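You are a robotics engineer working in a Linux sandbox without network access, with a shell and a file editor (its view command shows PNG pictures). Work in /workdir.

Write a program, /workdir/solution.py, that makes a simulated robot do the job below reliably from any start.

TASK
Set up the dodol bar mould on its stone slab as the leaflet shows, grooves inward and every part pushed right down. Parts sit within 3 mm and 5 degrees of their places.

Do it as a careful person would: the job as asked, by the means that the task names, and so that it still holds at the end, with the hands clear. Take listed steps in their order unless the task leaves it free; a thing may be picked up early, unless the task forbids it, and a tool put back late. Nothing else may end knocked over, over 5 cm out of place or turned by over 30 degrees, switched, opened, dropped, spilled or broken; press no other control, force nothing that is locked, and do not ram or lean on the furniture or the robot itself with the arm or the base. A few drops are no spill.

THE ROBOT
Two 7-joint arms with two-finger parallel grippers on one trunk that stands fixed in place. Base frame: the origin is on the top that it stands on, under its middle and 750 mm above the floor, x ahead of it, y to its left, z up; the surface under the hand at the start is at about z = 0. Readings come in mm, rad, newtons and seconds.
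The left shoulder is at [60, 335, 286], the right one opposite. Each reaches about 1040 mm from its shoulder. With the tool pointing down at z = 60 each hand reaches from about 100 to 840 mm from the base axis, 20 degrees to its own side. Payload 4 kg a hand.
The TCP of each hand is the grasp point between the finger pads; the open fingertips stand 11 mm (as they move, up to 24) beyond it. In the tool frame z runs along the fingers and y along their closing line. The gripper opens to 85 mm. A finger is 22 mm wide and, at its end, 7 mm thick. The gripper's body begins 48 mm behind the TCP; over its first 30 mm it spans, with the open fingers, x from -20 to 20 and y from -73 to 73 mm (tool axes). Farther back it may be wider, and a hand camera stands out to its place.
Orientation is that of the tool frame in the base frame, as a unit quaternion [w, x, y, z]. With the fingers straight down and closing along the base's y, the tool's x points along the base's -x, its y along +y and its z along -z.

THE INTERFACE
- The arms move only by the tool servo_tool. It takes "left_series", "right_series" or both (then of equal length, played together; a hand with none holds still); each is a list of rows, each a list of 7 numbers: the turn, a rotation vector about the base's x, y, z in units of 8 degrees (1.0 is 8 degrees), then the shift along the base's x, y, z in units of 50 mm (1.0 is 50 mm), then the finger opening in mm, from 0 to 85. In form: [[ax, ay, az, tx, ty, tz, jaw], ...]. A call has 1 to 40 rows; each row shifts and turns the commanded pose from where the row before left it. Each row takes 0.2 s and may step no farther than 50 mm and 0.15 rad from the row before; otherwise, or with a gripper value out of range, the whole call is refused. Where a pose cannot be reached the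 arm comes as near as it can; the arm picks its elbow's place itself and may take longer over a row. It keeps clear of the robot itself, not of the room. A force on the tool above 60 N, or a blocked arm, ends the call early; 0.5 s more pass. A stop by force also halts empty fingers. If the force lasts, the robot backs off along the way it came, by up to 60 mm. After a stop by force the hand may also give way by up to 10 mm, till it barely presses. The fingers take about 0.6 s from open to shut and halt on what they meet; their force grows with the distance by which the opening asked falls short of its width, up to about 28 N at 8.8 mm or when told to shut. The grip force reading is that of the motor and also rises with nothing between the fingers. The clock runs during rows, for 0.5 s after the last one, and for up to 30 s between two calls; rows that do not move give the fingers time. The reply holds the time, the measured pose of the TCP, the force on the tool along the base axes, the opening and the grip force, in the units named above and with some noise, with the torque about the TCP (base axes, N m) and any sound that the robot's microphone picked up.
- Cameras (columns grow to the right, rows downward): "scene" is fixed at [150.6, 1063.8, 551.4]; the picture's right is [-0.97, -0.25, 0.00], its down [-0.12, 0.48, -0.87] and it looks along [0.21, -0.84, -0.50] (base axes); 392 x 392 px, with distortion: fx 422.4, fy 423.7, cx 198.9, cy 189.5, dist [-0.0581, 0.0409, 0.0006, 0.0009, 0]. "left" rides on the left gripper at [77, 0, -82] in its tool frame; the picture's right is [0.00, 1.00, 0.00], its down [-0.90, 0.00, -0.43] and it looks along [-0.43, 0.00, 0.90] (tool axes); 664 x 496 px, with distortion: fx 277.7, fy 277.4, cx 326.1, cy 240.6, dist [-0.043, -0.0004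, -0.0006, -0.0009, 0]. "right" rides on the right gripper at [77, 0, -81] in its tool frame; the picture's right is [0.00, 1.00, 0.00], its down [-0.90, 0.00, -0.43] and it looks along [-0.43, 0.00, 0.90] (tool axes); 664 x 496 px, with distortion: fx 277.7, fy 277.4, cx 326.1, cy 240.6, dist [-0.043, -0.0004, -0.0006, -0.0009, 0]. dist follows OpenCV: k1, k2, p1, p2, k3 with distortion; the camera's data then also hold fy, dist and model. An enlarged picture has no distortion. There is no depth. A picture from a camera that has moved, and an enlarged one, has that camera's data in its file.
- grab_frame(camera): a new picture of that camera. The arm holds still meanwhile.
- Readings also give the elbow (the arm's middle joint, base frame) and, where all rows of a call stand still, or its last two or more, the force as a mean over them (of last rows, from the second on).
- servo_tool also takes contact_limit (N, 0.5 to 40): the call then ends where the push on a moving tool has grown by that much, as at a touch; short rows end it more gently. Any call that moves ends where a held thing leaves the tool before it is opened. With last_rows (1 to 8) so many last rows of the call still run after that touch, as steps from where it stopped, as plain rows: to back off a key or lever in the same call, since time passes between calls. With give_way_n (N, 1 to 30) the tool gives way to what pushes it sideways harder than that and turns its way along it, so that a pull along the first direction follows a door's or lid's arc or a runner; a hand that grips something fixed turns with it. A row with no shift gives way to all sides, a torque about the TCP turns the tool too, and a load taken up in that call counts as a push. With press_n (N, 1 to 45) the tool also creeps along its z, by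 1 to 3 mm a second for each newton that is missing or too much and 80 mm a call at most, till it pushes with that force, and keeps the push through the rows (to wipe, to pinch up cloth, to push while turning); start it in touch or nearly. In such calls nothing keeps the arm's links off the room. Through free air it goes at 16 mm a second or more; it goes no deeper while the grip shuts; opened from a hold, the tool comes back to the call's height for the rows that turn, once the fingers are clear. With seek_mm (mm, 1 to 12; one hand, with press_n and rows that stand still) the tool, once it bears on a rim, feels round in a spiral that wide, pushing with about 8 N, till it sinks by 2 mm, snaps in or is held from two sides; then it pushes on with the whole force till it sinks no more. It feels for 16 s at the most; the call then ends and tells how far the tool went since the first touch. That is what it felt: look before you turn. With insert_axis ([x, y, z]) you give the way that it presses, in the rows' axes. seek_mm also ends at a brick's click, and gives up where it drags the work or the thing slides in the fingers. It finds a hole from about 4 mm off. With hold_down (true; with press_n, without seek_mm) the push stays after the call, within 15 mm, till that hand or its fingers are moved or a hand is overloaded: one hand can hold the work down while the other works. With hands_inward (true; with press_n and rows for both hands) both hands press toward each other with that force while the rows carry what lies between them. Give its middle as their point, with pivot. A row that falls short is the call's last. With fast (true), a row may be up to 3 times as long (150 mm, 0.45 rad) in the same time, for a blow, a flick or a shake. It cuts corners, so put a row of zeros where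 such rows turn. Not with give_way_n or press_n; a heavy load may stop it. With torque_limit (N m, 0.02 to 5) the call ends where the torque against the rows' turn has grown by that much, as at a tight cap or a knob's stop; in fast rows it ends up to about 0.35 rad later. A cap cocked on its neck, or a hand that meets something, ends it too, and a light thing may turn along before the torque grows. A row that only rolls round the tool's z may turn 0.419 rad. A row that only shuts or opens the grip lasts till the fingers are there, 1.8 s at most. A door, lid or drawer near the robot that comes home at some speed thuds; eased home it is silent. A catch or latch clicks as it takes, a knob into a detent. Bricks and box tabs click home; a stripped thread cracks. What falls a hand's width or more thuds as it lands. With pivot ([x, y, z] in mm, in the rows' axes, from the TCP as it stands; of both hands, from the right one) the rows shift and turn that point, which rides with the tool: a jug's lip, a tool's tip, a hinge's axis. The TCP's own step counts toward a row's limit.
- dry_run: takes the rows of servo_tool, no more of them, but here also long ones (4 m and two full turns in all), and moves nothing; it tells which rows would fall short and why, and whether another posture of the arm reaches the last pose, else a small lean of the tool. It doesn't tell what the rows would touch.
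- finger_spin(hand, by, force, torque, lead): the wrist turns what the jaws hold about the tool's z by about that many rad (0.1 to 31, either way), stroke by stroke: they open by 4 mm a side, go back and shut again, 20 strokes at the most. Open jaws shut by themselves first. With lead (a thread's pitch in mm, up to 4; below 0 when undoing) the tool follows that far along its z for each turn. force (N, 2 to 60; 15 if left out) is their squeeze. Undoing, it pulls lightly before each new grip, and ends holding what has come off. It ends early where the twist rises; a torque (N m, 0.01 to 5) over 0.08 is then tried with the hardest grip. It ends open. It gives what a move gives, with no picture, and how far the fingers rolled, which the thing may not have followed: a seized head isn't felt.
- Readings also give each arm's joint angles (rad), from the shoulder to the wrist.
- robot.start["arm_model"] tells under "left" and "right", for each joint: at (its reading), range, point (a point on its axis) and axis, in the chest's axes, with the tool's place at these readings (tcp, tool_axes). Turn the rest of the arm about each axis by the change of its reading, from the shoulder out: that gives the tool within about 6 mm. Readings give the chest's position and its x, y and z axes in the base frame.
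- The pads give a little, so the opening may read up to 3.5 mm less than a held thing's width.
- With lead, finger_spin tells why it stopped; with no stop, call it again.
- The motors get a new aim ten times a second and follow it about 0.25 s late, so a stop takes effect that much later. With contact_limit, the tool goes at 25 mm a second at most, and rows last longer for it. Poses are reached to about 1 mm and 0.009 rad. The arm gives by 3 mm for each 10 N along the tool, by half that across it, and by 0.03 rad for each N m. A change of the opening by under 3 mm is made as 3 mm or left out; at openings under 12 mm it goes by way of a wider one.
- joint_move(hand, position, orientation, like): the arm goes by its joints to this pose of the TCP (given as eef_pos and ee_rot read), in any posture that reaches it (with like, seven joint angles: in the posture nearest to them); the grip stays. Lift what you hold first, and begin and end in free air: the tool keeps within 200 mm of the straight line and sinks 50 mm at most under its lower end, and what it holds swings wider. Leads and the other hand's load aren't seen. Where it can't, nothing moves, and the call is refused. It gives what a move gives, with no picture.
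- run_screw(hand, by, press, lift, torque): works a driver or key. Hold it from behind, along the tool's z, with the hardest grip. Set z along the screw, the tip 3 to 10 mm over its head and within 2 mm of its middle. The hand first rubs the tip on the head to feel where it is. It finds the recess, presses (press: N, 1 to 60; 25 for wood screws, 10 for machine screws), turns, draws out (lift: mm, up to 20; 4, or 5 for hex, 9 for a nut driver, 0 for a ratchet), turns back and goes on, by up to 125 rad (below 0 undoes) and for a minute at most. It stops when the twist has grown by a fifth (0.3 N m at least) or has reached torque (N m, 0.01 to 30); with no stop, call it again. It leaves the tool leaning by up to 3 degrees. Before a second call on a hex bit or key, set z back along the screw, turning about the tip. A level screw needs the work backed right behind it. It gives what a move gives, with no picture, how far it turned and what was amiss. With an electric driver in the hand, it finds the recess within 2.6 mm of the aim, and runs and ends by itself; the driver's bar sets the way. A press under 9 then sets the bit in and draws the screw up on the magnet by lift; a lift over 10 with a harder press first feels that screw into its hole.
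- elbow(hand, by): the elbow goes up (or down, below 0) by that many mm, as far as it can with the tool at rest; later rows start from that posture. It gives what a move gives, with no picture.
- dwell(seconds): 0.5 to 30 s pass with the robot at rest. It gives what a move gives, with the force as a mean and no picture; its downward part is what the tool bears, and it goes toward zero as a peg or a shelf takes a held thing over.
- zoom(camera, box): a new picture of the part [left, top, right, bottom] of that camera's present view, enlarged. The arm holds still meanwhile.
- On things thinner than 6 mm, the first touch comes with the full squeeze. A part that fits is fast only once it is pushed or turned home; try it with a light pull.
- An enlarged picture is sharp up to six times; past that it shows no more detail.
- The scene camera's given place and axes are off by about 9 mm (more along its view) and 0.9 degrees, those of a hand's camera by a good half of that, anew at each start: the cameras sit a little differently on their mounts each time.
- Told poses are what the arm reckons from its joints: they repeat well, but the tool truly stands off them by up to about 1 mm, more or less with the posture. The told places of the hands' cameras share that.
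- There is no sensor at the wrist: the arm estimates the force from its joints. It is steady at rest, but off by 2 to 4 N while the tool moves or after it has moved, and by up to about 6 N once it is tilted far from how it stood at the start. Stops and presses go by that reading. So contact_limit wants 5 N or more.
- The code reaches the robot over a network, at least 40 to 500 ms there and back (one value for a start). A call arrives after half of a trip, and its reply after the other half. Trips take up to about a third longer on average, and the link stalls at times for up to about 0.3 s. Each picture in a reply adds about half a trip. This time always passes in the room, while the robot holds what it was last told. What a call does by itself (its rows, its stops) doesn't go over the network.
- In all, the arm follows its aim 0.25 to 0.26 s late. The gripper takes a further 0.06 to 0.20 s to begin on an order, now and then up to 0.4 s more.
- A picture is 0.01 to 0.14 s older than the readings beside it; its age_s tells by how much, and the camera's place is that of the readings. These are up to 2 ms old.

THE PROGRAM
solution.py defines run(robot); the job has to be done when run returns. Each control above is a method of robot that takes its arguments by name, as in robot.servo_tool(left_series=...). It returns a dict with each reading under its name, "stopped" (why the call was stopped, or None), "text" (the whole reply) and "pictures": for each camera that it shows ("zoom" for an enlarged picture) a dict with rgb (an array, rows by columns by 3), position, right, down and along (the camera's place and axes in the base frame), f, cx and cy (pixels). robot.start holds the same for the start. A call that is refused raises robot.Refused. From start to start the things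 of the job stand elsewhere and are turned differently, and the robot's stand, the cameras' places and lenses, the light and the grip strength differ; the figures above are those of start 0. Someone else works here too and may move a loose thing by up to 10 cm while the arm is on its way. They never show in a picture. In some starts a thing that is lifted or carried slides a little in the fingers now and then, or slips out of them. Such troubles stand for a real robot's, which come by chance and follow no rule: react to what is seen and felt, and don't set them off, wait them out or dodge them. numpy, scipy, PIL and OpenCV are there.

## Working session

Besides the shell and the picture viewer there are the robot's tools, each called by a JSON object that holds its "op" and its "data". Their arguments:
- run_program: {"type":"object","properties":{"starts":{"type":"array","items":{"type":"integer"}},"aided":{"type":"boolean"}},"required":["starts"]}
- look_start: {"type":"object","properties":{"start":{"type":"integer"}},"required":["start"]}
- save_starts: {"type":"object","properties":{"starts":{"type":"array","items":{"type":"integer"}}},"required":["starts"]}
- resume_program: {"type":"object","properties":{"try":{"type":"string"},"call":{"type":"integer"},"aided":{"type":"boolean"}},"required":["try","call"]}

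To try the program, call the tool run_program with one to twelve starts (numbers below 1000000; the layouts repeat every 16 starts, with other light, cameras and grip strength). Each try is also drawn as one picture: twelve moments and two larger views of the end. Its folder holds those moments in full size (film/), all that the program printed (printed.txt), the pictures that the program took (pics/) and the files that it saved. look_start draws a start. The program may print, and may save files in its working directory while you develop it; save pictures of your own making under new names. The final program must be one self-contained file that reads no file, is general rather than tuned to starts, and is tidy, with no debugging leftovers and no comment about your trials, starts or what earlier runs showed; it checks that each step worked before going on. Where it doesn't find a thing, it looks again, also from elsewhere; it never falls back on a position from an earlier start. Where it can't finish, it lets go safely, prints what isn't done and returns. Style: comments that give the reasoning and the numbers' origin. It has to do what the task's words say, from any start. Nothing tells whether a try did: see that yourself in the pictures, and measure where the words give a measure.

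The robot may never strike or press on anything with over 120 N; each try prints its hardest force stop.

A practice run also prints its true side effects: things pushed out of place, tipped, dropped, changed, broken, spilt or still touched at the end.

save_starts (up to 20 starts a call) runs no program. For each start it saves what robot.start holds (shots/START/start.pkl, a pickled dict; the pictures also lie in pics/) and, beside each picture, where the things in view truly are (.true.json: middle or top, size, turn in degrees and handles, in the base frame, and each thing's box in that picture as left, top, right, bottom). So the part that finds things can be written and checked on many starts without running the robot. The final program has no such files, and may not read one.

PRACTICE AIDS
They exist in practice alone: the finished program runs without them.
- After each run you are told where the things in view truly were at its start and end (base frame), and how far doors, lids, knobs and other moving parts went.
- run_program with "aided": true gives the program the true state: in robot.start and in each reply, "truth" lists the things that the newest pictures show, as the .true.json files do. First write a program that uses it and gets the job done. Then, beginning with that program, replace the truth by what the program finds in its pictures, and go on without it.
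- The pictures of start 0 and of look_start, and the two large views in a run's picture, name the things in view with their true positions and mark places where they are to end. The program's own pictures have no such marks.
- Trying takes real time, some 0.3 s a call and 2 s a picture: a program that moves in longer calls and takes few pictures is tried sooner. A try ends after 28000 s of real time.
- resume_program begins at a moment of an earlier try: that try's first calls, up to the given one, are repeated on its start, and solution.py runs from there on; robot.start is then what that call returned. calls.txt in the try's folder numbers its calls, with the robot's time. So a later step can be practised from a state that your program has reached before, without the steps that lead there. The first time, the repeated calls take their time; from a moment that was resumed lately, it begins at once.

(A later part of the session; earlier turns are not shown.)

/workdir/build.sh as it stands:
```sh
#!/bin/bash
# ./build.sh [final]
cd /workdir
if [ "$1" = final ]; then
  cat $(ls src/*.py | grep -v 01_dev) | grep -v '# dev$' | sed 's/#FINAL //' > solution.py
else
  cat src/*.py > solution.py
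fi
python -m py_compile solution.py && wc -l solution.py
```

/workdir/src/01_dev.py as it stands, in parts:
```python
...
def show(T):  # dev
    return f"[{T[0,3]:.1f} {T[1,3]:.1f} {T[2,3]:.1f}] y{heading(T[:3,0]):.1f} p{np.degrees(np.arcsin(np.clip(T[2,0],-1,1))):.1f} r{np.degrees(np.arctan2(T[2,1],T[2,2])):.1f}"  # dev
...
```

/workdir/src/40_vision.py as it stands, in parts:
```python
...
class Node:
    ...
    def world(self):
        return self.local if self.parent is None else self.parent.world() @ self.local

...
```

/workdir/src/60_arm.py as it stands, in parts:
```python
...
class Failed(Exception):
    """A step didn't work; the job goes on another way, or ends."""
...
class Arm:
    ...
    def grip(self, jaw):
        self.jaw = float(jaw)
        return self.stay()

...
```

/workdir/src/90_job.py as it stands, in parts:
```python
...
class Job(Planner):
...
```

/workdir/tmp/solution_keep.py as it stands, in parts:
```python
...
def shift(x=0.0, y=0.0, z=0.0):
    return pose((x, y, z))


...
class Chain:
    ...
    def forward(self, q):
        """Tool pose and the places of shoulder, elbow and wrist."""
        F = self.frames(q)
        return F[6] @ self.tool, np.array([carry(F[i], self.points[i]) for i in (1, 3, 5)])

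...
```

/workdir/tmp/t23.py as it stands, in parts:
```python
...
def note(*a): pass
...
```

```bash
cd /workdir && cat tmp/all8.sh; SEED=3 bash tmp/all8.sh tmp/t8.py 2>&1 | cut -c1-220 | tail -20
```

```text
export OMP_NUM_THREADS=1 OPENBLAS_NUM_THREADS=1
python $1 0 1 2 3 4 5 6 7 > tmp/o1 2>&1 & python $1 8 9 10 11 12 13 14 15 > tmp/o2 2>&1; wait; cat tmp/o1 tmp/o2
0 16.7s ['rail 0.0 0.1 sup 0.96 [162. 503.  27.] t 4.9']
1 7.7s []
2 8.3s []
3 6.6s []
4 6.5s []
5 9.8s []
6 15.6s ['divider 2.5 2.0 sup 0.97 [ 348. -522.   33.] t 0.3', 'clip 0.1 0.2 sup 0.90 [390. 158.  26.] t 7.3']
7 7.8s []
8 6.7s []
9 11.1s []
10 16.3s ['clip 1.6 9.9 sup 0.94 [379. 119.  14.] t 0.6', 'clip 0.0 0.1 sup 0.81 [460. 281.  22.] t 7.6']
11 8.0s []
12 13.9s ['tray 0.0 0.0 sup 0.81 [287. 230.   8.] t 6.5']
13 16.6s ['clip 0.1 0.3 sup 0.92 [380. 313.  25.] t 4.5', 'clip 0.2 0.4 sup 0.83 [465. 285.  25.] t 4.7']
14 8.0s []
15 5.0s []
```

```bash
cd /workdir && cat > tmp/hook.py <<'EOF'
# practice only: exercise the recoveries
rng=np.random.default_rng(int(abs(job.arms[0].q).sum()*1e4+abs(job.arms[1].q).sum()*1e5+time.time())%2**31)
mode=int(rng.integers(3)); note('drop mode',mode)
if mode<2:
    plain=Arm.swing; budget={'rail':1,'end board':2,'divider':3,'clip':2}
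    def swing(self,T,q,halvings=4):
        if self.held and halvings==4 and budget[self.held.kind] and rng.random()<.6:
            budget[self.held.kind]-=1
            m=self.q+(q-self.q)*rng.uniform(.05,.98)
            plain(self,self.chain.forward(m)[0],m,3)
            note('drop',self.held.kind,show(self.held.world()))
            self.grip(self.width+14); self.grip(0)
            raise Failed('test drop')
        return plain(self,T,q,halvings)
    Arm.swing=swing
else:
    ins,setin,pick=Job.insert,Job.set_in,Job.pick; left={'slab':2,'part':3}
    def insert(self,arm,slot):
        if rng.random()<.6:
            a=rng.uniform(0,7); e=rng.uniform(1.2,3)*np.array([np.cos(a),np.sin(a),0]); note('drop misalign',arm.held.kind,e)
            arm.held.local=arm.held.local@shift(*e)
        return ins(self,arm,slot)
    def off():
        a=rng.uniform(0,7); return shift(*rng.choice([8,25,70])*np.array([np.cos(a),np.sin(a),0]))
    def set_in(self,arm):
        if left['slab'] and rng.random()<.3:
            left['slab']-=1; M=off(); note('drop slab belief',M[:3,3]); self.slab.local=M@self.slab.local
        return setin(self,arm)
    def pick_(self,plan):
        if left['part'] and rng.random()<.3:
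            left['part']-=1; M=off(); note('drop part belief',M[:3,3]); plan.part.local=M@plan.part.local
        return pick(self,plan)
    Job.insert,Job.set_in,Job.pick=insert,set_in,pick_
EOF
./build.sh
```

```text
2081 solution.py
```

{"op": "run_program", "data": {"starts": [48,49,50,51,52,53,54,55,59,62]}}

```text
start 48: the program ran to its end; ended at 2935 s after 1085 calls; force stops 0; side effects: none; picture: runs/020_start48/film.png
truly, at the start (base frame, mm): stone mould slab middle [402.0, 192.0, 26.0], turned -94.0 degrees; grooved side rail middle [162.0, 503.0, 27.0], turned 127.0 degrees; grooved side rail middle [529.0, 462.0, 17.0], turned 88.0 degrees; end board middle [404.0, -130.0, 29.0], turned -99.0 degrees; end board middle [532.0, -165.0, 6.0], turned 98.0 degrees; mould divider middle [236.0, -105.0, 34.0], turned -99.0 degrees; mould divider middle [290.0, -113.0, 34.0], turned -99.0 degrees; mould divider middle [345.0, -121.0, 34.0], turned -99.0 degrees; tie clip middle [294.0, 541.0, 25.0], turned 105.0 degrees; tie clip middle [384.0, 464.0, 27.0], turned -66.0 degrees; bar mould parts board middle [345.0, 487.0, 11.0], turned -90.0 degrees; bar mould parts board middle [345.0, -121.0, 10.0], turned -99.0 degrees; bar mould leaflet middle [637.0, 269.0, 133.0], turned -92.0 degrees
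truly, at the end (base frame, mm): 
Mishap: test drop.
Mishap: the left arm was stopped on its way: stopped (left hand): the held thing left the tool; the commanded pose is now the measured one.
Mishap: test drop.
Mishap: test drop.
Mishap: no grasp fitted a end board where it lay.
Mishap: no grasp fitted a end board where it lay.
Mishap: test drop.
Mishap: test drop.
Mishap: test drop.
Mishap: test drop.
Mishap: test drop.
Mishap: the hand met something on its way to the clip.
Mishap: no loose clip is to be seen.
The mould is set up.

start 49: the program ran to its end; ended at 1594 s after 711 calls; force stops 0; side effects: none; picture: runs/020_start49/film.png
truly, at the start (base frame, mm): stone mould slab middle [396.0, -56.0, 26.0], turned -92.0 degrees; grooved side rail middle [238.0, 316.0, 29.0], turned 80.0 degrees; grooved side rail middle [312.0, 216.0, 29.0], turned -101.0 degrees; end board middle [367.0, -437.0, 29.0], turned -5.0 degrees; end board middle [453.0, -300.0, 29.0], turned -4.0 degrees; mould divider middle [240.0, -364.0, 34.0], turned -89.0 degrees; mould divider middle [295.0, -363.0, 34.0], turned -89.0 degrees; mould divider middle [350.0, -362.0, 34.0], turned -89.0 degrees; tie clip middle [370.0, 235.0, 27.0], turned -91.0 degrees; tie clip middle [442.0, 263.0, 27.0], turned -117.0 degrees; bar mould leaflet middle [625.0, 2.0, 133.0], turned -89.0 degrees; bar mould parts board middle [350.0, -362.0, 10.0], turned -89.0 degrees; bar mould parts board middle [315.0, 236.0, 11.0], turned -91.0 degrees
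truly, at the end (base frame, mm): stone mould slab middle [396.0, -56.0, 26.0], turned -92.0 degrees; grooved side rail middle [451.0, -58.0, 48.0], turned -92.0 degrees; grooved side rail middle [341.0, -54.0, 48.0], turned 88.0 degrees; end board middle [392.0, -138.0, 48.0], turned -2.0 degrees; end board middle [400.0, 26.0, 48.0], turned -2.0 degrees; mould divider middle [398.0, -17.0, 53.0], turned -2.0 degrees; mould divider middle [395.0, -95.0, 53.0], turned 178.0 degrees; mould divider middle [397.0, -56.0, 53.0], turned -2.0 degrees; tie clip middle [401.0, 48.0, 74.0], turned 178.0 degrees; tie clip middle [392.0, -162.0, 74.0], turned 178.0 degrees; bar mould parts board middle [349.0, -362.0, 10.0], turned -89.0 degrees; bar mould parts board middle [315.0, 236.0, 11.0], turned -91.0 degrees; bar mould leaflet middle [625.0, 2.0, 133.0], turned -89.0 degrees
Mishap: test drop.
Mishap: test drop.
Mishap: test drop.
Mishap: test drop.
Mishap: test drop.
Mishap: the divider slipped out of the fingers.
Mishap: test drop.
The mould is set up.

start 50: the program ran to its end; ended at 3743 s after 1263 calls; force stops 0; side effects: none; picture: runs/020_start50/film.png
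truly, at the start (base frame, mm): stone mould slab middle [292.0, -47.0, 26.0], turned 14.0 degrees; grooved side rail middle [238.0, 324.0, 29.0], turned -105.0 degrees; grooved side rail middle [291.0, 338.0, 29.0], turned -100.0 degrees; end board middle [425.0, -407.0, 29.0], turned 162.0 degrees; end board middle [466.0, -247.0, 29.0], turned 134.0 degrees; mould divider middle [235.0, -312.0, 34.0], turned -90.0 degrees; mould divider middle [290.0, -312.0, 34.0], turned -90.0 degrees; mould divider middle [345.0, -312.0, 34.0], turned -90.0 degrees; tie clip middle [392.0, 369.0, 27.0], turned -88.0 degrees; tie clip middle [389.0, 258.0, 25.0], turned -177.0 degrees; bar mould leaflet middle [625.0, 22.0, 133.0], turned -90.0 degrees; bar mould parts board middle [345.0, -312.0, 10.0], turned -90.0 degrees; bar mould parts board middle [321.0, 332.0, 11.0], turned -100.0 degrees
truly, at the end (base frame, mm): stone mould slab middle [292.0, -47.0, 26.0], turned 14.0 degrees; grooved side rail middle [278.0, 7.0, 48.0], turned 13.0 degrees; grooved side rail middle [306.0, -101.0, 48.0], turned -166.0 degrees; end board middle [212.0, -66.0, 48.0], turned 104.0 degrees; end board middle [372.0, -28.0, 48.0], turned -76.0 degrees; mould divider middle [254.0, -56.0, 53.0], turned 104.0 degrees; mould divider middle [292.0, -47.0, 53.0], turned -76.0 degrees; mould divider middle [330.0, -37.0, 53.0], turned -76.0 degrees; tie clip middle [259.0, -21.0, 68.0], turned -62.0 degrees; tie clip middle [395.0, -22.0, 74.0], turned 104.0 degrees; bar mould parts board middle [321.0, 332.0, 11.0], turned -100.0 degrees; bar mould parts board middle [344.0, -312.0, 10.0], turned -90.0 degrees; bar mould leaflet middle [625.0, 22.0, 133.0], turned -90.0 degrees
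Mishap: test drop.
Mishap: test drop.
Mishap: test drop.
Mishap: test drop.
Mishap: test drop.
Mishap: test drop.
Mishap: no loose clip is to be seen.
Mishap: no grasp fitted a clip where it lay.
Mishap: no grasp fitted a clip where it lay.
Mishap: no grasp fitted a clip where it lay.
Mishap: no grasp fitted a clip where it lay.
Mishap: no grasp fitted a clip where it lay.
Mishap: no grasp fitted a clip where it lay.
Mishap: no loose clip is to be seen.
Mishap: no loose clip is to be seen.
Mishap: no grasp fitted a clip where it lay.
Mishap: no loose clip is to be seen.
Mishap: no loose clip is to be seen.
Mishap: no grasp fitted a clip where it lay.
Mishap: no grasp fitted a clip where it lay.
Mishap: no grasp fitted a clip where it lay.
Not in place: 1 x clip

start 51: the program ran to its end; ended at 3199 s after 1111 calls; force stops 0; side effects: none; picture: runs/020_start51/film.png
truly, at the start (base frame, mm): stone mould slab middle [377.0, -219.0, 26.0], turned 5.0 degrees; grooved side rail middle [133.0, 131.0, 26.0], turned 118.0 degrees; grooved side rail middle [312.0, 114.0, 29.0], turned -99.0 degrees; end board middle [315.0, -448.0, 29.0], turned 174.0 degrees; end board middle [482.0, -556.0, 29.0], turned -90.0 degrees; mould divider middle [252.0, -555.0, 34.0], turned -90.0 degrees; mould divider middle [307.0, -555.0, 34.0], turned -90.0 degrees; mould divider middle [362.0, -556.0, 34.0], turned -90.0 degrees; tie clip middle [412.0, 169.0, 25.0], turned -1.0 degrees; tie clip middle [468.0, 11.0, 25.0], turned -110.0 degrees; bar mould leaflet middle [630.0, -213.0, 133.0], turned -90.0 degrees; bar mould parts board middle [362.0, -556.0, 10.0], turned -90.0 degrees; bar mould parts board middle [342.0, 109.0, 11.0], turned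 -99.0 degrees
truly, at the end (base frame, mm): stone mould slab middle [377.0, -219.0, 26.0], turned 5.0 degrees; grooved side rail middle [371.0, -165.0, 48.0], turned 6.0 degrees; grooved side rail middle [381.0, -274.0, 48.0], turned -174.0 degrees; end board middle [458.0, -212.0, 48.0], turned 95.0 degrees; end board middle [295.0, -227.0, 48.0], turned -85.0 degrees; mould divider middle [415.0, -216.0, 53.0], turned 95.0 degrees; mould divider middle [376.0, -220.0, 53.0], turned -85.0 degrees; mould divider middle [338.0, -224.0, 53.0], turned -85.0 degrees; tie clip middle [272.0, -229.0, 74.0], turned -85.0 degrees; tie clip middle [480.0, -208.0, 74.0], turned 95.0 degrees; bar mould parts board middle [367.0, -555.0, 10.0], turned -91.0 degrees; bar mould parts board middle [342.0, 109.0, 11.0], turned -99.0 degrees
Mishap: test drop.
Mishap: test drop.
Mishap: test drop.
Mishap: test drop.
Mishap: test drop.
Mishap: the fingers shut to 29.6 mm on a divider of 51 mm.
Mishap: the fingers shut to 29.2 mm on a divider of 51 mm.
Mishap: the fingers shut to 29.9 mm on a divider of 51 mm.
Mishap: the fingers shut to 4.4 mm on a divider of 51 mm.
Mishap: test drop.
Mishap: test drop.
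Mishap: no loose clip is to be seen.
Mishap: no loose clip is to be seen.
Mishap: no loose clip is to be seen.
The mould is set up.

start 52: the program ran to its end; ended at 2072 s after 697 calls; force stops 0; side effects: none; picture: runs/020_start52/film.png
truly, at the start (base frame, mm): stone mould slab middle [381.0, -1.0, 26.0], turned -85.0 degrees; grooved side rail middle [202.0, 379.0, 29.0], turned 105.0 degrees; grooved side rail middle [328.0, 312.0, 29.0], turned -88.0 degrees; end board middle [305.0, -191.0, 29.0], turned 164.0 degrees; end board middle [510.0, -271.0, 21.0], turned -88.0 degrees; mould divider middle [235.0, -312.0, 34.0], turned -90.0 degrees; mould divider middle [290.0, -312.0, 34.0], turned -90.0 degrees; mould divider middle [345.0, -312.0, 34.0], turned -90.0 degrees; tie clip middle [385.0, 311.0, 27.0], turned -94.0 degrees; tie clip middle [481.0, 294.0, 25.0], turned 18.0 degrees; bar mould parts board middle [330.0, 316.0, 11.0], turned -94.0 degrees; bar mould parts board middle [345.0, -312.0, 10.0], turned -90.0 degrees; bar mould leaflet middle [641.0, -40.0, 133.0], turned -90.0 degrees
truly, at the end (base frame, mm): stone mould slab middle [381.0, -1.0, 26.0], turned -85.0 degrees; grooved side rail middle [326.0, -5.0, 48.0], turned 94.0 degrees; grooved side rail middle [436.0, 3.0, 48.0], turned -85.0 degrees; end board middle [375.0, 81.0, 48.0], turned -175.0 degrees; end board middle [370.0, -196.0, 29.0], turned 5.0 degrees; mould divider middle [235.0, -312.0, 34.0], turned -90.0 degrees; mould divider middle [290.0, -312.0, 34.0], turned -90.0 degrees; mould divider middle [345.0, -312.0, 34.0], turned -90.0 degrees; tie clip middle [385.0, 311.0, 27.0], turned -94.0 degrees; tie clip middle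 [481.0, 294.0, 25.0], turned 18.0 degrees; bar mould parts board middle [330.0, 316.0, 11.0], turned -94.0 degrees; bar mould parts board middle [345.0, -312.0, 10.0], turned -90.0 degrees
Mishap: the rail isn't where it was.
Mishap: the slab isn't where it was.
Mishap: the slab is nowhere to be seen.
Mishap: the slab is nowhere to be seen.
Mishap: the slab is nowhere to be seen.
Mishap: the slab is nowhere to be seen.
Mishap: the slab is nowhere to be seen.
Mishap: the slab is nowhere to be seen.
Mishap: the slab is nowhere to be seen.
Mishap: the slab is nowhere to be seen.
Mishap: the slab is nowhere to be seen.
Mishap: the slab is nowhere to be seen.
Mishap: the slab is nowhere to be seen.
Mishap: the slab is nowhere to be seen.
Mishap: the slab is nowhere to be seen.
Mishap: the slab is nowhere to be seen.
Mishap: the slab is nowhere to be seen.
Not in place: 1 x end board, 3 x divider, 2 x clip

start 53: the program ran to its end; ended at 2950 s after 1109 calls; force stops 0; side effects: none; picture: runs/020_start53/film.png
truly, at the start (base frame, mm): stone mould slab middle [296.0, -59.0, 26.0], turned -98.0 degrees; grooved side rail middle [101.0, 235.0, 27.0], turned -171.0 degrees; grooved side rail middle [268.0, 259.0, 29.0], turned -93.0 degrees; end board middle [371.0, -369.0, 29.0], turned -90.0 degrees; end board middle [403.0, -312.0, 29.0], turned -93.0 degrees; mould divider middle [201.0, -369.0, 34.0], turned -90.0 degrees; mould divider middle [256.0, -369.0, 34.0], turned -90.0 degrees; mould divider middle [311.0, -369.0, 34.0], turned -90.0 degrees; tie clip middle [353.0, 254.0, 27.0], turned -93.0 degrees; tie clip middle [456.0, 332.0, 21.0], turned -3.0 degrees; bar mould leaflet middle [588.0, -48.0, 133.0], turned -88.0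 degrees; bar mould parts board middle [311.0, -369.0, 10.0], turned -90.0 degrees; bar mould parts board middle [298.0, 257.0, 11.0], turned -93.0 degrees
truly, at the end (base frame, mm): 
Mishap: test drop.
Mishap: test drop.
Mishap: test drop.
Mishap: test drop.
Mishap: test drop.
Mishap: no grasp fitted a divider where it lay.
Mishap: no grasp fitted a divider where it lay.
Mishap: no grasp fitted a divider where it lay.
Mishap: no grasp fitted a divider where it lay.
Mishap: the fingers shut to 0.0 mm on a divider of 52 mm.
Mishap: no grasp fitted a divider where it lay.
Mishap: test drop.
Mishap: the clip slipped out of the fingers.
Mishap: the left arm was stopped on its way: stopped (left hand): the held thing left the tool; the commanded pose is now the measured one.
Mishap: the left arm was stopped on its way: stopped (left hand): the held thing left the tool; the commanded pose is now the measured one.
Mishap: test drop.
The mould is set up.

start 54: the program ran to its end; ended at 799 s after 340 calls; force stops 0; side effects: none; picture: runs/020_start54/film.png
truly, at the start (base frame, mm): stone mould slab middle [358.0, -240.0, 26.0], turned -173.0 degrees; grooved side rail middle [143.0, 87.0, 26.0], turned -128.0 degrees; grooved side rail middle [329.0, 106.0, 29.0], turned 87.0 degrees; end board middle [384.0, -623.0, 29.0], turned 150.0 degrees; end board middle [468.0, -530.0, 29.0], turned -94.0 degrees; mould divider middle [238.0, -515.0, 34.0], turned -94.0 degrees; mould divider middle [293.0, -518.0, 34.0], turned -94.0 degrees; mould divider middle [348.0, -522.0, 34.0], turned -94.0 degrees; tie clip middle [390.0, 157.0, 27.0], turned -78.0 degrees; tie clip middle [493.0, 192.0, 21.0], turned 119.0 degrees; bar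 mould leaflet middle [634.0, -224.0, 133.0], turned -89.0 degrees; bar mould parts board middle [348.0, -522.0, 10.0], turned -94.0 degrees; bar mould parts board middle [337.0, 146.0, 11.0], turned -78.0 degrees
truly, at the end (base frame, mm): stone mould slab middle [361.0, -226.0, 26.0], turned -167.0 degrees; grooved side rail middle [373.0, -280.0, 48.0], turned -167.0 degrees; grooved side rail middle [350.0, -173.0, 48.0], turned 13.0 degrees; end board middle [448.0, -206.0, 82.0], turned 112.0 degrees; end board middle [442.0, -216.0, 56.0], turned 105.0 degrees; mould divider middle [238.0, -515.0, 34.0], turned -94.0 degrees; mould divider middle [293.0, -518.0, 34.0], turned -94.0 degrees; mould divider middle [348.0, -522.0, 34.0], turned -94.0 degrees; tie clip middle [390.0, 157.0, 27.0], turned -78.0 degrees; bar mould parts board middle [348.0, -522.0, 10.0], turned -94.0 degrees; bar mould parts board middle [337.0, 146.0, 11.0], turned -78.0 degrees
Mishap: test drop.
Mishap: test drop.
Mishap: test drop.
Mishap: the end board doesn't go in.
Mishap: servo_tool was refused: 90.8 is not a number from 0 to 85.
Mishap: servo_tool was refused: 90.8 is not a number from 0 to 85.
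Mishap: servo_tool was refused: 90.8 is not a number from 0 to 85.
Mishap: servo_tool was refused: 90.8 is not a number from 0 to 85.
Mishap: servo_tool was refused: 90.8 is not a number from 0 to 85.
Mishap: servo_tool was refused: 90.8 is not a number from 0 to 85.
Mishap: servo_tool was refused: 90.8 is not a number from 0 to 85.
Mishap: servo_tool was refused: 90.8 is not a number from 0 to 85.
Mishap: servo_tool was refused: 90.8 is not a number from 0 to 85.
Mishap: servo_tool was refused: 90.8 is not a number from 0 to 85.
Mishap: servo_tool was refused: 90.8 is not a number from 0 to 85.
Mishap: servo_tool was refused: 90.8 is not a number from 0 to 85.
Mishap: servo_tool was refused: 90.8 is not a number from 0 to 85.
Not in place: 2 x end board, 3 x divider, 2 x clip

start 55: the program ran to its end; ended at 3361 s after 1313 calls; force stops 0; side effects: none; picture: runs/020_start55/film.png
truly, at the start (base frame, mm): stone mould slab middle [378.0, -105.0, 26.0], turned -92.0 degrees; grooved side rail middle [155.0, 140.0, 27.0], turned -119.0 degrees; grooved side rail middle [300.0, 229.0, 29.0], turned -88.0 degrees; end board middle [415.0, -530.0, 29.0], turned -95.0 degrees; end board middle [454.0, -377.0, 29.0], turned -103.0 degrees; mould divider middle [236.0, -449.0, 34.0], turned -89.0 degrees; mould divider middle [291.0, -448.0, 34.0], turned -89.0 degrees; mould divider middle [346.0, -447.0, 34.0], turned -89.0 degrees; tie clip middle [444.0, 170.0, 21.0], turned 20.0 degrees; tie clip middle [476.0, 254.0, 25.0], turned 160.0 degrees; bar mould parts board middle [330.0, 230.0, 11.0], turned -88.0 degrees; bar mould parts board middle [346.0, -447.0, 10.0], turned -89.0 degrees; bar mould leaflet middle [639.0, -154.0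, 133.0], turned -91.0 degrees
truly, at the end (base frame, mm): stone mould slab middle [378.0, -105.0, 26.0], turned -92.0 degrees; grooved side rail middle [324.0, -103.0, 48.0], turned 88.0 degrees; grooved side rail middle [433.0, -107.0, 48.0], turned 88.0 degrees; end board middle [376.0, -187.0, 48.0], turned 178.0 degrees; end board middle [381.0, -24.0, 48.0], turned -2.0 degrees; mould divider middle [377.0, -144.0, 53.0], turned 178.0 degrees; mould divider middle [380.0, -66.0, 53.0], turned -2.0 degrees; mould divider middle [379.0, -105.0, 53.0], turned -2.0 degrees; tie clip middle [401.0, 18.0, 47.0], turned 113.0 degrees; tie clip middle [374.0, -211.0, 74.0], turned 178.0 degrees; bar mould parts board middle [345.0, -447.0, 10.0], turned -89.0 degrees; bar mould parts board middle [330.0, 230.0, 11.0], turned -88.0 degrees
Mishap: test drop.
Mishap: test drop.
Mishap: test drop.
Mishap: no grasp fitted a end board where it lay.
Mishap: test drop.
Mishap: test drop.
Mishap: test drop.
Mishap: test drop.
Mishap: test drop.
Mishap: no grasp fitted a clip where it lay.
Mishap: no grasp fitted a clip where it lay.
Mishap: no grasp fitted a clip where it lay.
Mishap: no grasp fitted a clip where it lay.
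Mishap: no grasp fitted a clip where it lay.
Mishap: no grasp fitted a clip where it lay.
Mishap: no grasp fitted a clip where it lay.
Mishap: no grasp fitted a clip where it lay.
Mishap: no grasp fitted a clip where it lay.
Mishap: no grasp fitted a clip where it lay.
Mishap: no grasp fitted a clip where it lay.
Mishap: no grasp fitted a clip where it lay.
Mishap: no grasp fitted a clip where it lay.
Mishap: no grasp fitted a clip where it lay.
Not in place: 1 x clip

start 59: the program ran to its end; ended at 1962 s after 832 calls; force stops 0; side effects: none; picture: runs/020_start59/film.png
truly, at the start (base frame, mm): stone mould slab middle [280.0, -13.0, 26.0], turned -22.0 degrees; grooved side rail middle [139.0, 236.0, 28.0], turned 171.0 degrees; grooved side rail middle [290.0, 289.0, 29.0], turned -83.0 degrees; end board middle [404.0, -430.0, 29.0], turned -80.0 degrees; end board middle [486.0, -399.0, 29.0], turned 28.0 degrees; mould divider middle [238.0, -348.0, 34.0], turned -85.0 degrees; mould divider middle [292.0, -343.0, 34.0], turned -85.0 degrees; mould divider middle [347.0, -339.0, 34.0], turned -85.0 degrees; tie clip middle [357.0, 299.0, 27.0], turned -83.0 degrees; tie clip middle [413.0, 314.0, 27.0], turned -84.0 degrees; bar mould leaflet middle [636.0, -15.0, 133.0], turned -88.0 degrees; bar mould parts board middle [347.0, -339.0, 10.0], turned -85.0 degrees; bar mould parts board middle [303.0, 292.0, 11.0], turned -83.0 degrees
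truly, at the end (base frame, mm): stone mould slab middle [280.0, -13.0, 26.0], turned -22.0 degrees; grooved side rail middle [260.0, -65.0, 48.0], turned 158.0 degrees; grooved side rail middle [300.0, 37.0, 48.0], turned -22.0 degrees; end board middle [204.0, 17.0, 48.0], turned 68.0 degrees; end board middle [356.0, -45.0, 48.0], turned 68.0 degrees; mould divider middle [244.0, 1.0, 53.0], turned 68.0 degrees; mould divider middle [280.0, -14.0, 53.0], turned 68.0 degrees; mould divider middle [316.0, -28.0, 53.0], turned 68.0 degrees; tie clip middle [378.0, -53.0, 74.0], turned -112.0 degrees; tie clip middle [183.0, 26.0, 74.0], turned 68.0 degrees; bar mould parts board middle [347.0, -340.0, 10.0], turned -85.0 degrees; bar mould parts board middle [303.0, 292.0, 11.0], turned -83.0 degrees
Mishap: test drop.
Mishap: test drop.
Mishap: test drop.
Mishap: test drop.
Mishap: no loose divider is to be seen.
Mishap: test drop.
Mishap: the divider isn't where it was.
Mishap: the left arm was stopped on its way: stopped (left hand): the held thing left the tool; the commanded pose is now the measured one.
Mishap: test drop.
Mishap: the hand met something on its way to the clip.
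The mould is set up.

start 62: the program ran to its end; ended at 2386 s after 896 calls; force stops 0; side effects: none; picture: runs/020_start62/film.png
truly, at the start (base frame, mm): stone mould slab middle [304.0, -11.0, 26.0], turned 94.0 degrees; grooved side rail middle [244.0, 287.0, 29.0], turned -83.0 degrees; grooved side rail middle [328.0, 311.0, 29.0], turned 114.0 degrees; end board middle [329.0, -332.0, 29.0], turned -92.0 degrees; end board middle [472.0, -351.0, 29.0], turned -91.0 degrees; mould divider middle [242.0, -345.0, 34.0], turned -91.0 degrees; mould divider middle [297.0, -347.0, 34.0], turned -91.0 degrees; mould divider middle [352.0, -348.0, 34.0], turned -91.0 degrees; tie clip middle [403.0, 305.0, 27.0], turned -83.0 degrees; tie clip middle [467.0, 312.0, 27.0], turned -83.0 degrees; bar mould leaflet middle [637.0, -3.0, 133.0], turned -90.0 degrees; bar mould parts board middle [348.0, 299.0, 11.0], turned -83.0 degrees; bar mould parts board middle [352.0, -348.0, 10.0], turned -91.0 degrees
truly, at the end (base frame, mm): 
Mishap: test drop.
Mishap: test drop.
Mishap: test drop.
Mishap: test drop.
Mishap: test drop.
Mishap: test drop.
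Mishap: no grasp fitted a divider where it lay.
Mishap: the fingers shut to 0.0 mm on a divider of 52 mm.
Mishap: test drop.
Mishap: test drop.
The mould is set up.
```

```bash
cd /workdir; ls; wc -l src/*; cat build.sh; cat tmp/hook.py
```

```text
__pycache__
build.sh
data
pics
runs
shots
solution.py
src
start0
tmp
    21 src/01_dev.py
   151 src/10_geometry.py
   227 src/20_shapes.py
    62 src/30_kinematics.py
   209 src/40_vision.py
   217 src/50_search.py
   169 src/60_arm.py
   368 src/70_bench.py
   298 src/80_plan.py
   359 src/90_job.py
  2081 total
#!/bin/bash
# ./build.sh [final]
cd /workdir
if [ "$1" = final ]; then
  cat $(ls src/*.py | grep -v 01_dev) | grep -v '# dev$' | sed 's/#FINAL //' > solution.py
else
  cat src/*.py > solution.py
fi
python -m py_compile solution.py && wc -l solution.py
# practice only: exercise the recoveries
rng=np.random.default_rng(int(abs(job.arms[0].q).sum()*1e4+abs(job.arms[1].q).sum()*1e5+time.time())%2**31)
mode=int(rng.integers(3)); note('drop mode',mode)
if mode<2:
    plain=Arm.swing; budget={'rail':1,'end board':2,'divider':3,'clip':2}
    def swing(self,T,q,halvings=4):
        if self.held and halvings==4 and budget[self.held.kind] and rng.random()<.6:
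            budget[self.held.kind]-=1
            m=self.q+(q-self.q)*rng.uniform(.05,.98)
            plain(self,self.chain.forward(m)[0],m,3)
            note('drop',self.held.kind,show(self.held.world()))
            self.grip(self.width+14); self.grip(0)
            raise Failed('test drop')
        return plain(self,T,q,halvings)
    Arm.swing=swing
else:
    ins,setin,pick=Job.insert,Job.set_in,Job.pick; left={'slab':2,'part':3}
    def insert(self,arm,slot):
        if rng.random()<.6:
            a=rng.uniform(0,7); e=rng.uniform(1.2,3)*np.array([np.cos(a),np.sin(a),0]); note('drop misalign',arm.held.kind,e)
            arm.held.local=arm.held.local@shift(*e)
        return ins(self,arm,slot)
    def off():
        a=rng.uniform(0,7); return shift(*rng.choice([8,25,70])*np.array([np.cos(a),np.sin(a),0]))
    def set_in(self,arm):
        if left['slab'] and rng.random()<.3:
            left['slab']-=1; M=off(); note('drop slab belief',M[:3,3]); self.slab.local=M@self.slab.local
        return setin(self,arm)
    def pick_(self,plan):
        if left['part'] and rng.random()<.3:
            left['part']-=1; M=off(); note('drop part belief',M[:3,3]); plan.part.local=M@plan.part.local
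        return pick(self,plan)
    Job.insert,Job.set_in,Job.pick=insert,set_in,pick_
```

```bash
cd /workdir; cat src/90_job.py
```

```text
# ---------------------------------------------------------------------------
# The job: fetch a part, put it in, see that it sits, and so on to the last.
# ---------------------------------------------------------------------------
class Job(Planner):
    TOUCH = 8.0        # N; the force reading is off by up to 4 N in motion
    CARRY = 115.0      # a carried part's underside clears the finished mould, which is 90 mm high
    PATIENCE = 16      # mishaps in a row, with no part gained, after which the job is given up

    # Taking a part ---------------------------------------------------------
    def pick(self, plan):
        arm, part, grasp = plan.arm, plan.part, plan.grasp
        note("pick", part.kind, show(part.world()), arm.name, "cost", plan.cost, "grasp", show(grasp.tool), plan.opening)  # dev
        T = levelled(part.world()) @ grasp.tool
        self.withdraw(self.other(arm), self.needed(arm, T))
        arm.grip(plan.opening)
        self.travel(arm, T @ shift(z=-self.STAND_OFF))
        views = []
        for back in (40, 0):  # look before each leg, since someone may have moved things meanwhile
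            views.append(self.photo(arm))
            self.check_loose(views, part)
            T = levelled(part.world()) @ grasp.tool
            if arm.slide(T @ shift(z=-back), contact_limit=self.TOUCH) and apart(arm.tool(), T)[0] > 3:
                raise Failed(f"the hand met something on its way to the {part.kind}")
        if part.kind == "divider" and not grasp.placing:
            self.feel_for_ground(arm, grasp.width)
        self.take(arm, part, grasp)
        self.lift(arm)

    def feel_for_ground(self, arm, width):
        """A flat divider offers 4 mm of edge, too little to go by sight. The tips must just graze the ground when shut."""
        growth = fingertip(width) - fingertip(arm.jaw)
        arm.slide(arm.tool() @ shift(z=growth + 4), contact_limit=self.TOUCH, pace=1.5)
        note("   ground", growth, arm.force, arm.tool()[:3, 3])  # dev
        if growth > 2:
            arm.slide(arm.tool() @ shift(z=1 - growth))

    def push(self, part):
        """No grasp fits where the part lies, so a fingertip pushes it toward more room."""
        arm, opening, T, way = self.plan_push(part)
        note("push", part.kind, show(part.world()), arm.name, opening, show(T), way)  # dev
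        self.withdraw(self.other(arm), self.needed(arm, T) + self.needed(arm, shift(*way) @ T))
        arm.grip(opening)
        self.travel(arm, raised(T, self.STAND_OFF))
        if not arm.slide(T, contact_limit=self.TOUCH) or apart(arm.tool(), T)[0] < 2:
            arm.slide(shift(*way) @ arm.tool(), contact_limit=self.TOUCH)
            note("   pushed", arm.tool()[:3, 3] - T[:3, 3], arm.force)  # dev
            arm.slide(shift(*-unit(way)) @ arm.tool())
        self.lift(arm)

    def check_loose(self, views, part):
        """Refine a part's pose, and make sure that it and its neighbours are still where they were."""
        part.local = levelled(part.local)
        upright = np.abs(part.local[2, :3]) > 0.7  # pictures from above tell its height worse than the survey did
        doubt = np.r_[np.where(upright, 0.15, 2), np.where(upright, 1.5, (1, 0.5, 0.5))]
        best_fit(views, part, {part: doubt}, (3, 1.5, 1), self.but(part), tries=4, enough=0.8)
        draw(views[-1], self.loose(), self.things, "pick")  # dev
        share = support(views[-1:], part, self.things, 0.5)[0]
        note("   sees True", part.kind, share, 99, show(part.world()))  # dev
        if share < 0.5:
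            raise Failed(f"the {part.kind} isn't where it was")
        for thing in self.loose():
            if thing is not part and thing.solid().gap(part.solid(), 200) < 150:
                seen = Thing(thing.kind, thing.local)  # off to the side of the picture it may seem 3 mm off
                fit(views[-1:], [seen], {seen: (2, 2, 2, 1, 1, 1)}, (5, 2), self.but(thing))
                share, count = support(views[-1:], seen, self.but(thing), 1.5)
                note("   sees False", thing.kind, share, count)  # dev
                if share < 0.3 and count > 40:
                    raise Failed(f"the {thing.kind} beside it isn't where it was")

    def take(self, arm, part, grasp):
        """Shut the fingers on a part. They square it, so it then sits in them as the grasp says."""
        arm.grip(0)
        arm.width = grasp.width
        note("   gripped", arm.opening, arm.force)  # dev
        if not arm.grips():
            raise Failed(f"the fingers shut to {arm.opening} mm on a {part.kind} of {grasp.width} mm")
        arm.held, part.parent, part.local = part, arm.hand, inverse(grasp.tool)

    def lift(self, arm):
        """Raise the hand and its load straight up into free air."""
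        rise = self.CARRY - arm.load().moved(arm.tool()).corners()[..., 2].min()
        if rise > 0:
            arm.slide(raised(arm.tool(), min(rise, 20)), raised(arm.tool(), rise), pace=20)
        self.check_hold(arm)

    def check_hold(self, arm):
        if arm.held and not arm.grips():
            part, arm.held = arm.held, None
            self.things.remove(part)
            raise Failed(f"the {part.kind} slipped out of the fingers")

    def let_go(self, arm, opening, back=70):
        """Open the fingers and draw them off along their length."""
        part, arm.held = arm.held, None
        part.hang_on(None)
        arm.grip(opening)
        arm.slide(arm.tool() @ shift(z=-back), pace=20)

    @staticmethod
    def play(arm, slide, twist):
        """The doubt of a held part's pose: it can slide on the pads and twist between them, but no more."""
        closing = np.abs(arm.held.local[1, :3]) > 0.7
        doubt = np.r_[np.where(closing, 0.4, slide), np.where(closing, twist, 0.4)]
        doubt[3] = 2 * twist if closing[2] else doubt[3]  # held by its narrow faces, it can also roll
        return doubt

    def fit_held(self, arm, views):
        """Find how the part sits in the fingers, allowing that it has slid."""
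        part, before = arm.held, arm.held.local
        for slide, twist, reaches, tries in ((2, 2, (3, 1.5, 1), 2), (10, 10, (10, 5, 2.5, 1), 16)):
            part.local = before
            free = {part: self.play(arm, slide, twist), **self.stations(v for v in views if v.arm is not arm)}
            share = best_fit(views, part, free, reaches, self.but(part), tries, enough=0.85)
            note("   held", share, six(inverse(before) @ part.local))  # dev
            if share > 0.75:
                break
        if share < 0.45:
            part.local = before
            raise Failed(f"the pictures don't show how the {part.kind} sits in the fingers")

    def hand_over(self, giver):
        """Pass the held part to the other hand, which takes it the way that it goes into the mould."""
        part, taker = giver.held, self.other(giver)
        plan = self.handover(giver, part, inverse(part.local), giver.width)
        if plan is None:
            raise Failed(f"the {part.kind} can't be passed to the other hand")
        grasp = plan.grasp
        note("handover", show(plan.giver_pose), show(grasp.tool))  # dev
        self.travel(giver, plan.giver_pose)
        self.check_hold(giver)
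        taker.grip(grasp.width + 20)
        self.travel(taker, part.world() @ grasp.tool @ shift(z=-90))
        for back in (40, 0):
            views = [self.photo(arm) for arm in self.arms]
            self.fit_held(giver, views)
            for view in views: draw(view, [part], self.things, "pass")  # dev
            T = part.world() @ grasp.tool
            if self.room(T, taker.jaw, hand_boxes(giver.opening).moved(giver.tool()), 40) < 2:
                raise Failed(f"the {part.kind} has slid too far to be passed on")
            if taker.slide(T @ shift(z=-back), contact_limit=self.TOUCH):
                raise Failed(f"the hand met something on its way to the {part.kind}")
        self.take(taker, part, grasp)
        giver.held = None
        giver.grip(giver.width + 16)
        giver.slide(giver.tool() @ shift(z=-90), pace=20)
        self.check_hold(taker)
        self.withdraw(giver)
        return taker

    def put_down(self, arm):
        """Lay the held part on a free stretch of the table."""
        part, obstacles = arm.held, self.obstacles()
        for P in itertools.islice(self.free_places(part), 60):
            T = P @ inverse(part.local)
            hover = raised(T, self.CARRY)
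            if (self.room(T, arm.width + 16, obstacles + self.columns(), 70) > 0
                    and self.reaches(arm, [T, hover, T @ shift(z=-70)], obstacles + self.other(arm).mast)):
                self.withdraw(self.other(arm), self.needed(arm, T))
                self.travel(arm, hover)
                arm.slide(raised(T, -3), contact_limit=self.TOUCH)
                return self.let_go(arm, arm.width + 16)
        raise Failed(f"there is no free place for the {part.kind}")

    # Putting it in ---------------------------------------------------------
    def set_in(self, arm):
        part = arm.held
        setting = self.setting(arm, part, part.local)
        part.local, slot, entry = part.local @ setting.symmetry, setting.slot, ENTRY[part.kind]
        note("set", part.kind, arm.name, show(self.seat(slot)), "tool", show(self.above(arm, slot, 0)))  # dev
        self.travel(arm, self.above(arm, slot, entry + self.HOVER))
        self.check_hold(arm)
        self.take_post(arm, slot)
        self.check_mould(arm, slot)
        for _ in range(3):
            self.line_up(arm, slot)
            if self.insert(arm, slot):
                break
            arm.slide(raised(arm.tool(), entry + 10 - self.height(part, slot)), pace=20)
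        else:
            raise Failed(f"the {part.kind} doesn't go in")
        self.let_go(arm, setting.opening)
        self.check_seated(arm, part, slot)
        self.withdraw(self.other(arm))

    def above(self, arm, slot, height):
        """The tool's pose that holds the part so high above its place."""
        return raised(self.seat(slot), height) @ inverse(arm.held.local)

    def height(self, part, slot):
        return part.world()[2, 3] - self.seat(slot)[2, 3]

    def take_post(self, arm, slot):
        """Bring the other hand's camera to where it sees the part go in."""
        watcher, part = self.other(arm), arm.held
        entry, hand = ENTRY[part.kind], hand_boxes(round(arm.width) + 16)
        path = [self.above(arm, slot, h) for h in (0, entry, entry + self.HOVER)]
        path.append(path[0] @ shift(z=-70))
        postures = [arm.q] + [self.posture(arm, T, self.obstacles()) for T in path]
        busy = Boxes.join([hand.moved(T) for T in path] + [arm.links(q).grown(8) for q in postures if q is not None])
        hiding = hand.moved(path[1]) + STAND + self.columns()
        watcher.open_wide()
        for T in itertools.islice(self.posts(watcher, raised(self.seat(slot), entry), part.shape.half, hiding, busy), 25):
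            stops = [] if max(apart(watcher.tool(), T)) < 5 else self.way(watcher, T)
            if stops is not None:
                note("   post", (T @ watcher.mount.local)[:3, 3] - self.seat(slot)[:3, 3])  # dev
                return self.follow(watcher, stops)
        return self.withdraw(watcher, busy)  # its berth gives a view as well, though a poorer one

    def watch(self, arm, part, slot):
        """A picture from each hand; the watcher's is enlarged on the part and its place."""
        focus = np.r_[part.solid().corners(), part.shape.solid.moved(raised(self.seat(slot), 10)).corners()]
        return [self.photo(arm), self.photo(self.other(arm), focus.reshape(-1, 3))]

    def check_mould(self, arm, slot):
        """From high above: is the mould where it was, and how does the part sit in the fingers?"""
        views = [self.photo(each) for each in self.arms]
        built = [self.slab, *self.placed()]
        fit(views, built, {self.slab: self.SLAB_DOUBT, **self.stations(views)},
            (3, 1.5, 1), self.things)
        share = support(views, self.slab, self.things)[0]
        note("   slab", share, show(self.slab.local))  # dev
        if share < 0.45:
            raise Failed("the slab isn't where it was")
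        self.fit_held(arm, views)
        for view in views: draw(view, [arm.held, *built], self.things, "high")  # dev

    def measure(self, arm, slot):
        """Fit the held part and the mould in the same pictures, so that the cameras' own errors drop out."""
        part, views = arm.held, self.watch(arm, arm.held, slot)
        self.fit_held(arm, views)
        free = {part: self.play(arm, 1, 1) * [1, 0.5, 1, 0.5, 1, 0.5], **self.stations(views),
                **{rail: (0.3, 0.3, 0.1, 0.1, 0.05, 0.1) for rail in self.placed("rail")}}
        fit(views, [part, self.slab, *self.placed()], free, (1.5, 1, 0.7), self.things)
        for view in views: draw(view, [part, self.slab, *self.placed()], self.things, "low")  # dev

    def line_up(self, arm, slot):
        """Hover just over the entry, and correct till both ends of the part stand over their places."""
        part, height = arm.held, ENTRY[arm.held.kind] + 4
        ends = np.array([-X, X]) * part.shape.half[0] - part.shape.half[2] * Z
        for _ in range(3):
            stopped = arm.slide(self.above(arm, slot, height), contact_limit=self.TOUCH)
            self.check_hold(arm)
            if stopped:
                arm.slide(raised(arm.tool(), 6))
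            self.measure(arm, slot)
            miss = carry(inverse(self.seat(slot)) @ part.world(), ends) - ends
            note("   miss", miss.ravel(), "aim-told", arm.aim[:3, 3] - arm.told[:3, 3], "fit", arm.tool()[:3, 3] - arm.told[:3, 3])  # dev
            if np.abs(miss[:, :2]).max() < LEEWAY[part.kind]:
                break

    def insert(self, arm, slot):
        """Lower the part into its place and push it right down. Returns whether it got there."""
        part, entry = arm.held, ENTRY[arm.held.kind]
        arm.slide(self.above(arm, slot, entry - 5), contact_limit=self.TOUCH, pace=3)
        note("   entered", self.height(part, slot) - entry, arm.force, six(inverse(self.seat(slot)) @ part.world()))  # dev
        if self.height(part, slot) > entry - 3:
            arm.stay(press_n=10, seek_mm=2.5, insert_axis=[0, 0, -1])
            note("   sought", self.height(part, slot) - entry, arm.force, six(inverse(self.seat(slot)) @ part.world()), arm.text[:300])  # dev
            if self.height(part, slot) > entry - 3:
                return False
        arm.slide(raised(arm.tool(), -self.height(part, slot) - 3), contact_limit=15, pace=5)
        note("   down", self.height(part, slot), arm.force, six(inverse(self.seat(slot)) @ part.world()))  # dev
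        arm.stay(4, press_n=20, insert_axis=[0, 0, -1])
        note("   pressed", self.height(part, slot), arm.force, six(inverse(self.seat(slot)) @ part.world()))  # dev
        self.check_hold(arm)
        return self.height(part, slot) < 2

    def check_seated(self, arm, part, slot):
        """With the fingers off it, see whether the part sits right down in its place."""
        views = self.watch(arm, part, slot)
        fit(views, [self.slab, *self.placed()], self.stations(views), (1.5, 1), self.things)
        part.local = self.seat(slot)
        share = best_fit(views, part, {part: (1, 1, 3, 1, 1, 0.5)}, (4, 2, 1), self.but(part), enough=0.85)
        note("   seated", share, six(inverse(self.slab.local @ slot) @ part.local))  # dev
        for view in views: draw(view, [part, self.slab, *self.placed()], self.things, "seated")  # dev
        if share < 0.5 or not self.admit(part):
            raise Failed(f"the {part.kind} doesn't sit in its place")

    # The whole -------------------------------------------------------------
    def next_kind(self):
        return next((kind for kind in SLOTS if self.free_slots(kind)), None)

    def add_part(self, kind):
        plan = self.plan_fetch(kind)
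        if plan is None:
            if not self.loose(kind):
                raise Failed(f"no loose {kind} is to be seen")
            self.push(min(self.loose(kind), key=lambda part: apart(part.local, self.slab.local)[0] * DICE.uniform(1, 2)))
            raise Failed(f"no grasp fitted a {kind} where it lay")
        self.pick(plan)
        arm = plan.arm
        if not self.setting(arm, arm.held, arm.held.local):
            arm = self.hand_over(arm)
        self.set_in(arm)

    def clear_hands(self):
        """Get both hands empty and into free air, from wherever a step ended."""
        for arm in sorted(self.arms, key=lambda arm: arm.held is not None):
            if arm.held and not arm.grips():
                self.things.remove(arm.held)
                arm.held = None
            if arm.held:
                self.lift(arm)
                self.put_down(arm)
            elif arm.load().moved(arm.tool()).gap(self.obstacles() + self.other(arm).body()) < 25:
                arm.grip(max(arm.jaw, arm.opening + 6, 13))
                arm.slide(arm.tool() @ shift(z=-60), pace=20)
            self.lift(arm)
            arm.open_wide()

    def inspect(self):
        """A last look from all round the finished mould; it leaves both hands well clear."""
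        for arm in self.arms:
            self.lift(arm)
            arm.open_wide()
        self.check_built([view for arm in self.arms for view in self.look_at_slab(arm)])
        if self.next_kind():
            raise Failed(f"a {self.next_kind()} is no longer in its place")

    def work(self):
        """Build the mould. After any mishap the hands are cleared and everything is looked for anew."""
        most = 0
        while self.mishaps < self.PATIENCE:
            try:
                self.clear_hands()
                self.take_stock()
                while self.next_kind():
                    self.add_part(self.next_kind())
                    if len(self.placed()) > most:
                        most, self.mishaps = len(self.placed()), 0
                return self.inspect()
            except Failed as failure:
                note("FAILED", failure)  # dev
                print(f"Mishap: {failure}.")
                self.mishaps += 1
        return self.give_up()

    def give_up(self):
        """Leave the hands empty and clear. A part that has no free place is lowered till it rests, and let go."""
        with contextlib.suppress(Failed):
            self.clear_hands()
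        for arm in self.arms:
            with contextlib.suppress(Failed):
                if arm.held:
                    arm.slide(raised(arm.tool(), -arm.tool()[2, 3]), contact_limit=self.TOUCH)
                    self.let_go(arm, arm.width + 16)
                    self.lift(arm)
                self.withdraw(arm)


def run(robot):
    job = Job(robot)
    if os.path.exists("/workdir/tmp/hook.py"): exec(open("/workdir/tmp/hook.py").read(), {**globals(), "job": job})  # dev
    try:  # dev
        job.work()  # dev
    except Exception: traceback.print_exc(file=__import__("sys").stdout)  # dev
    #FINAL job.work()
    undone = [f"{len(job.free_slots(kind))} x {kind}" for kind in SLOTS if job.free_slots(kind)]
    print("Not in place: " + ", ".join(undone) if undone else "The mould is set up.")
```

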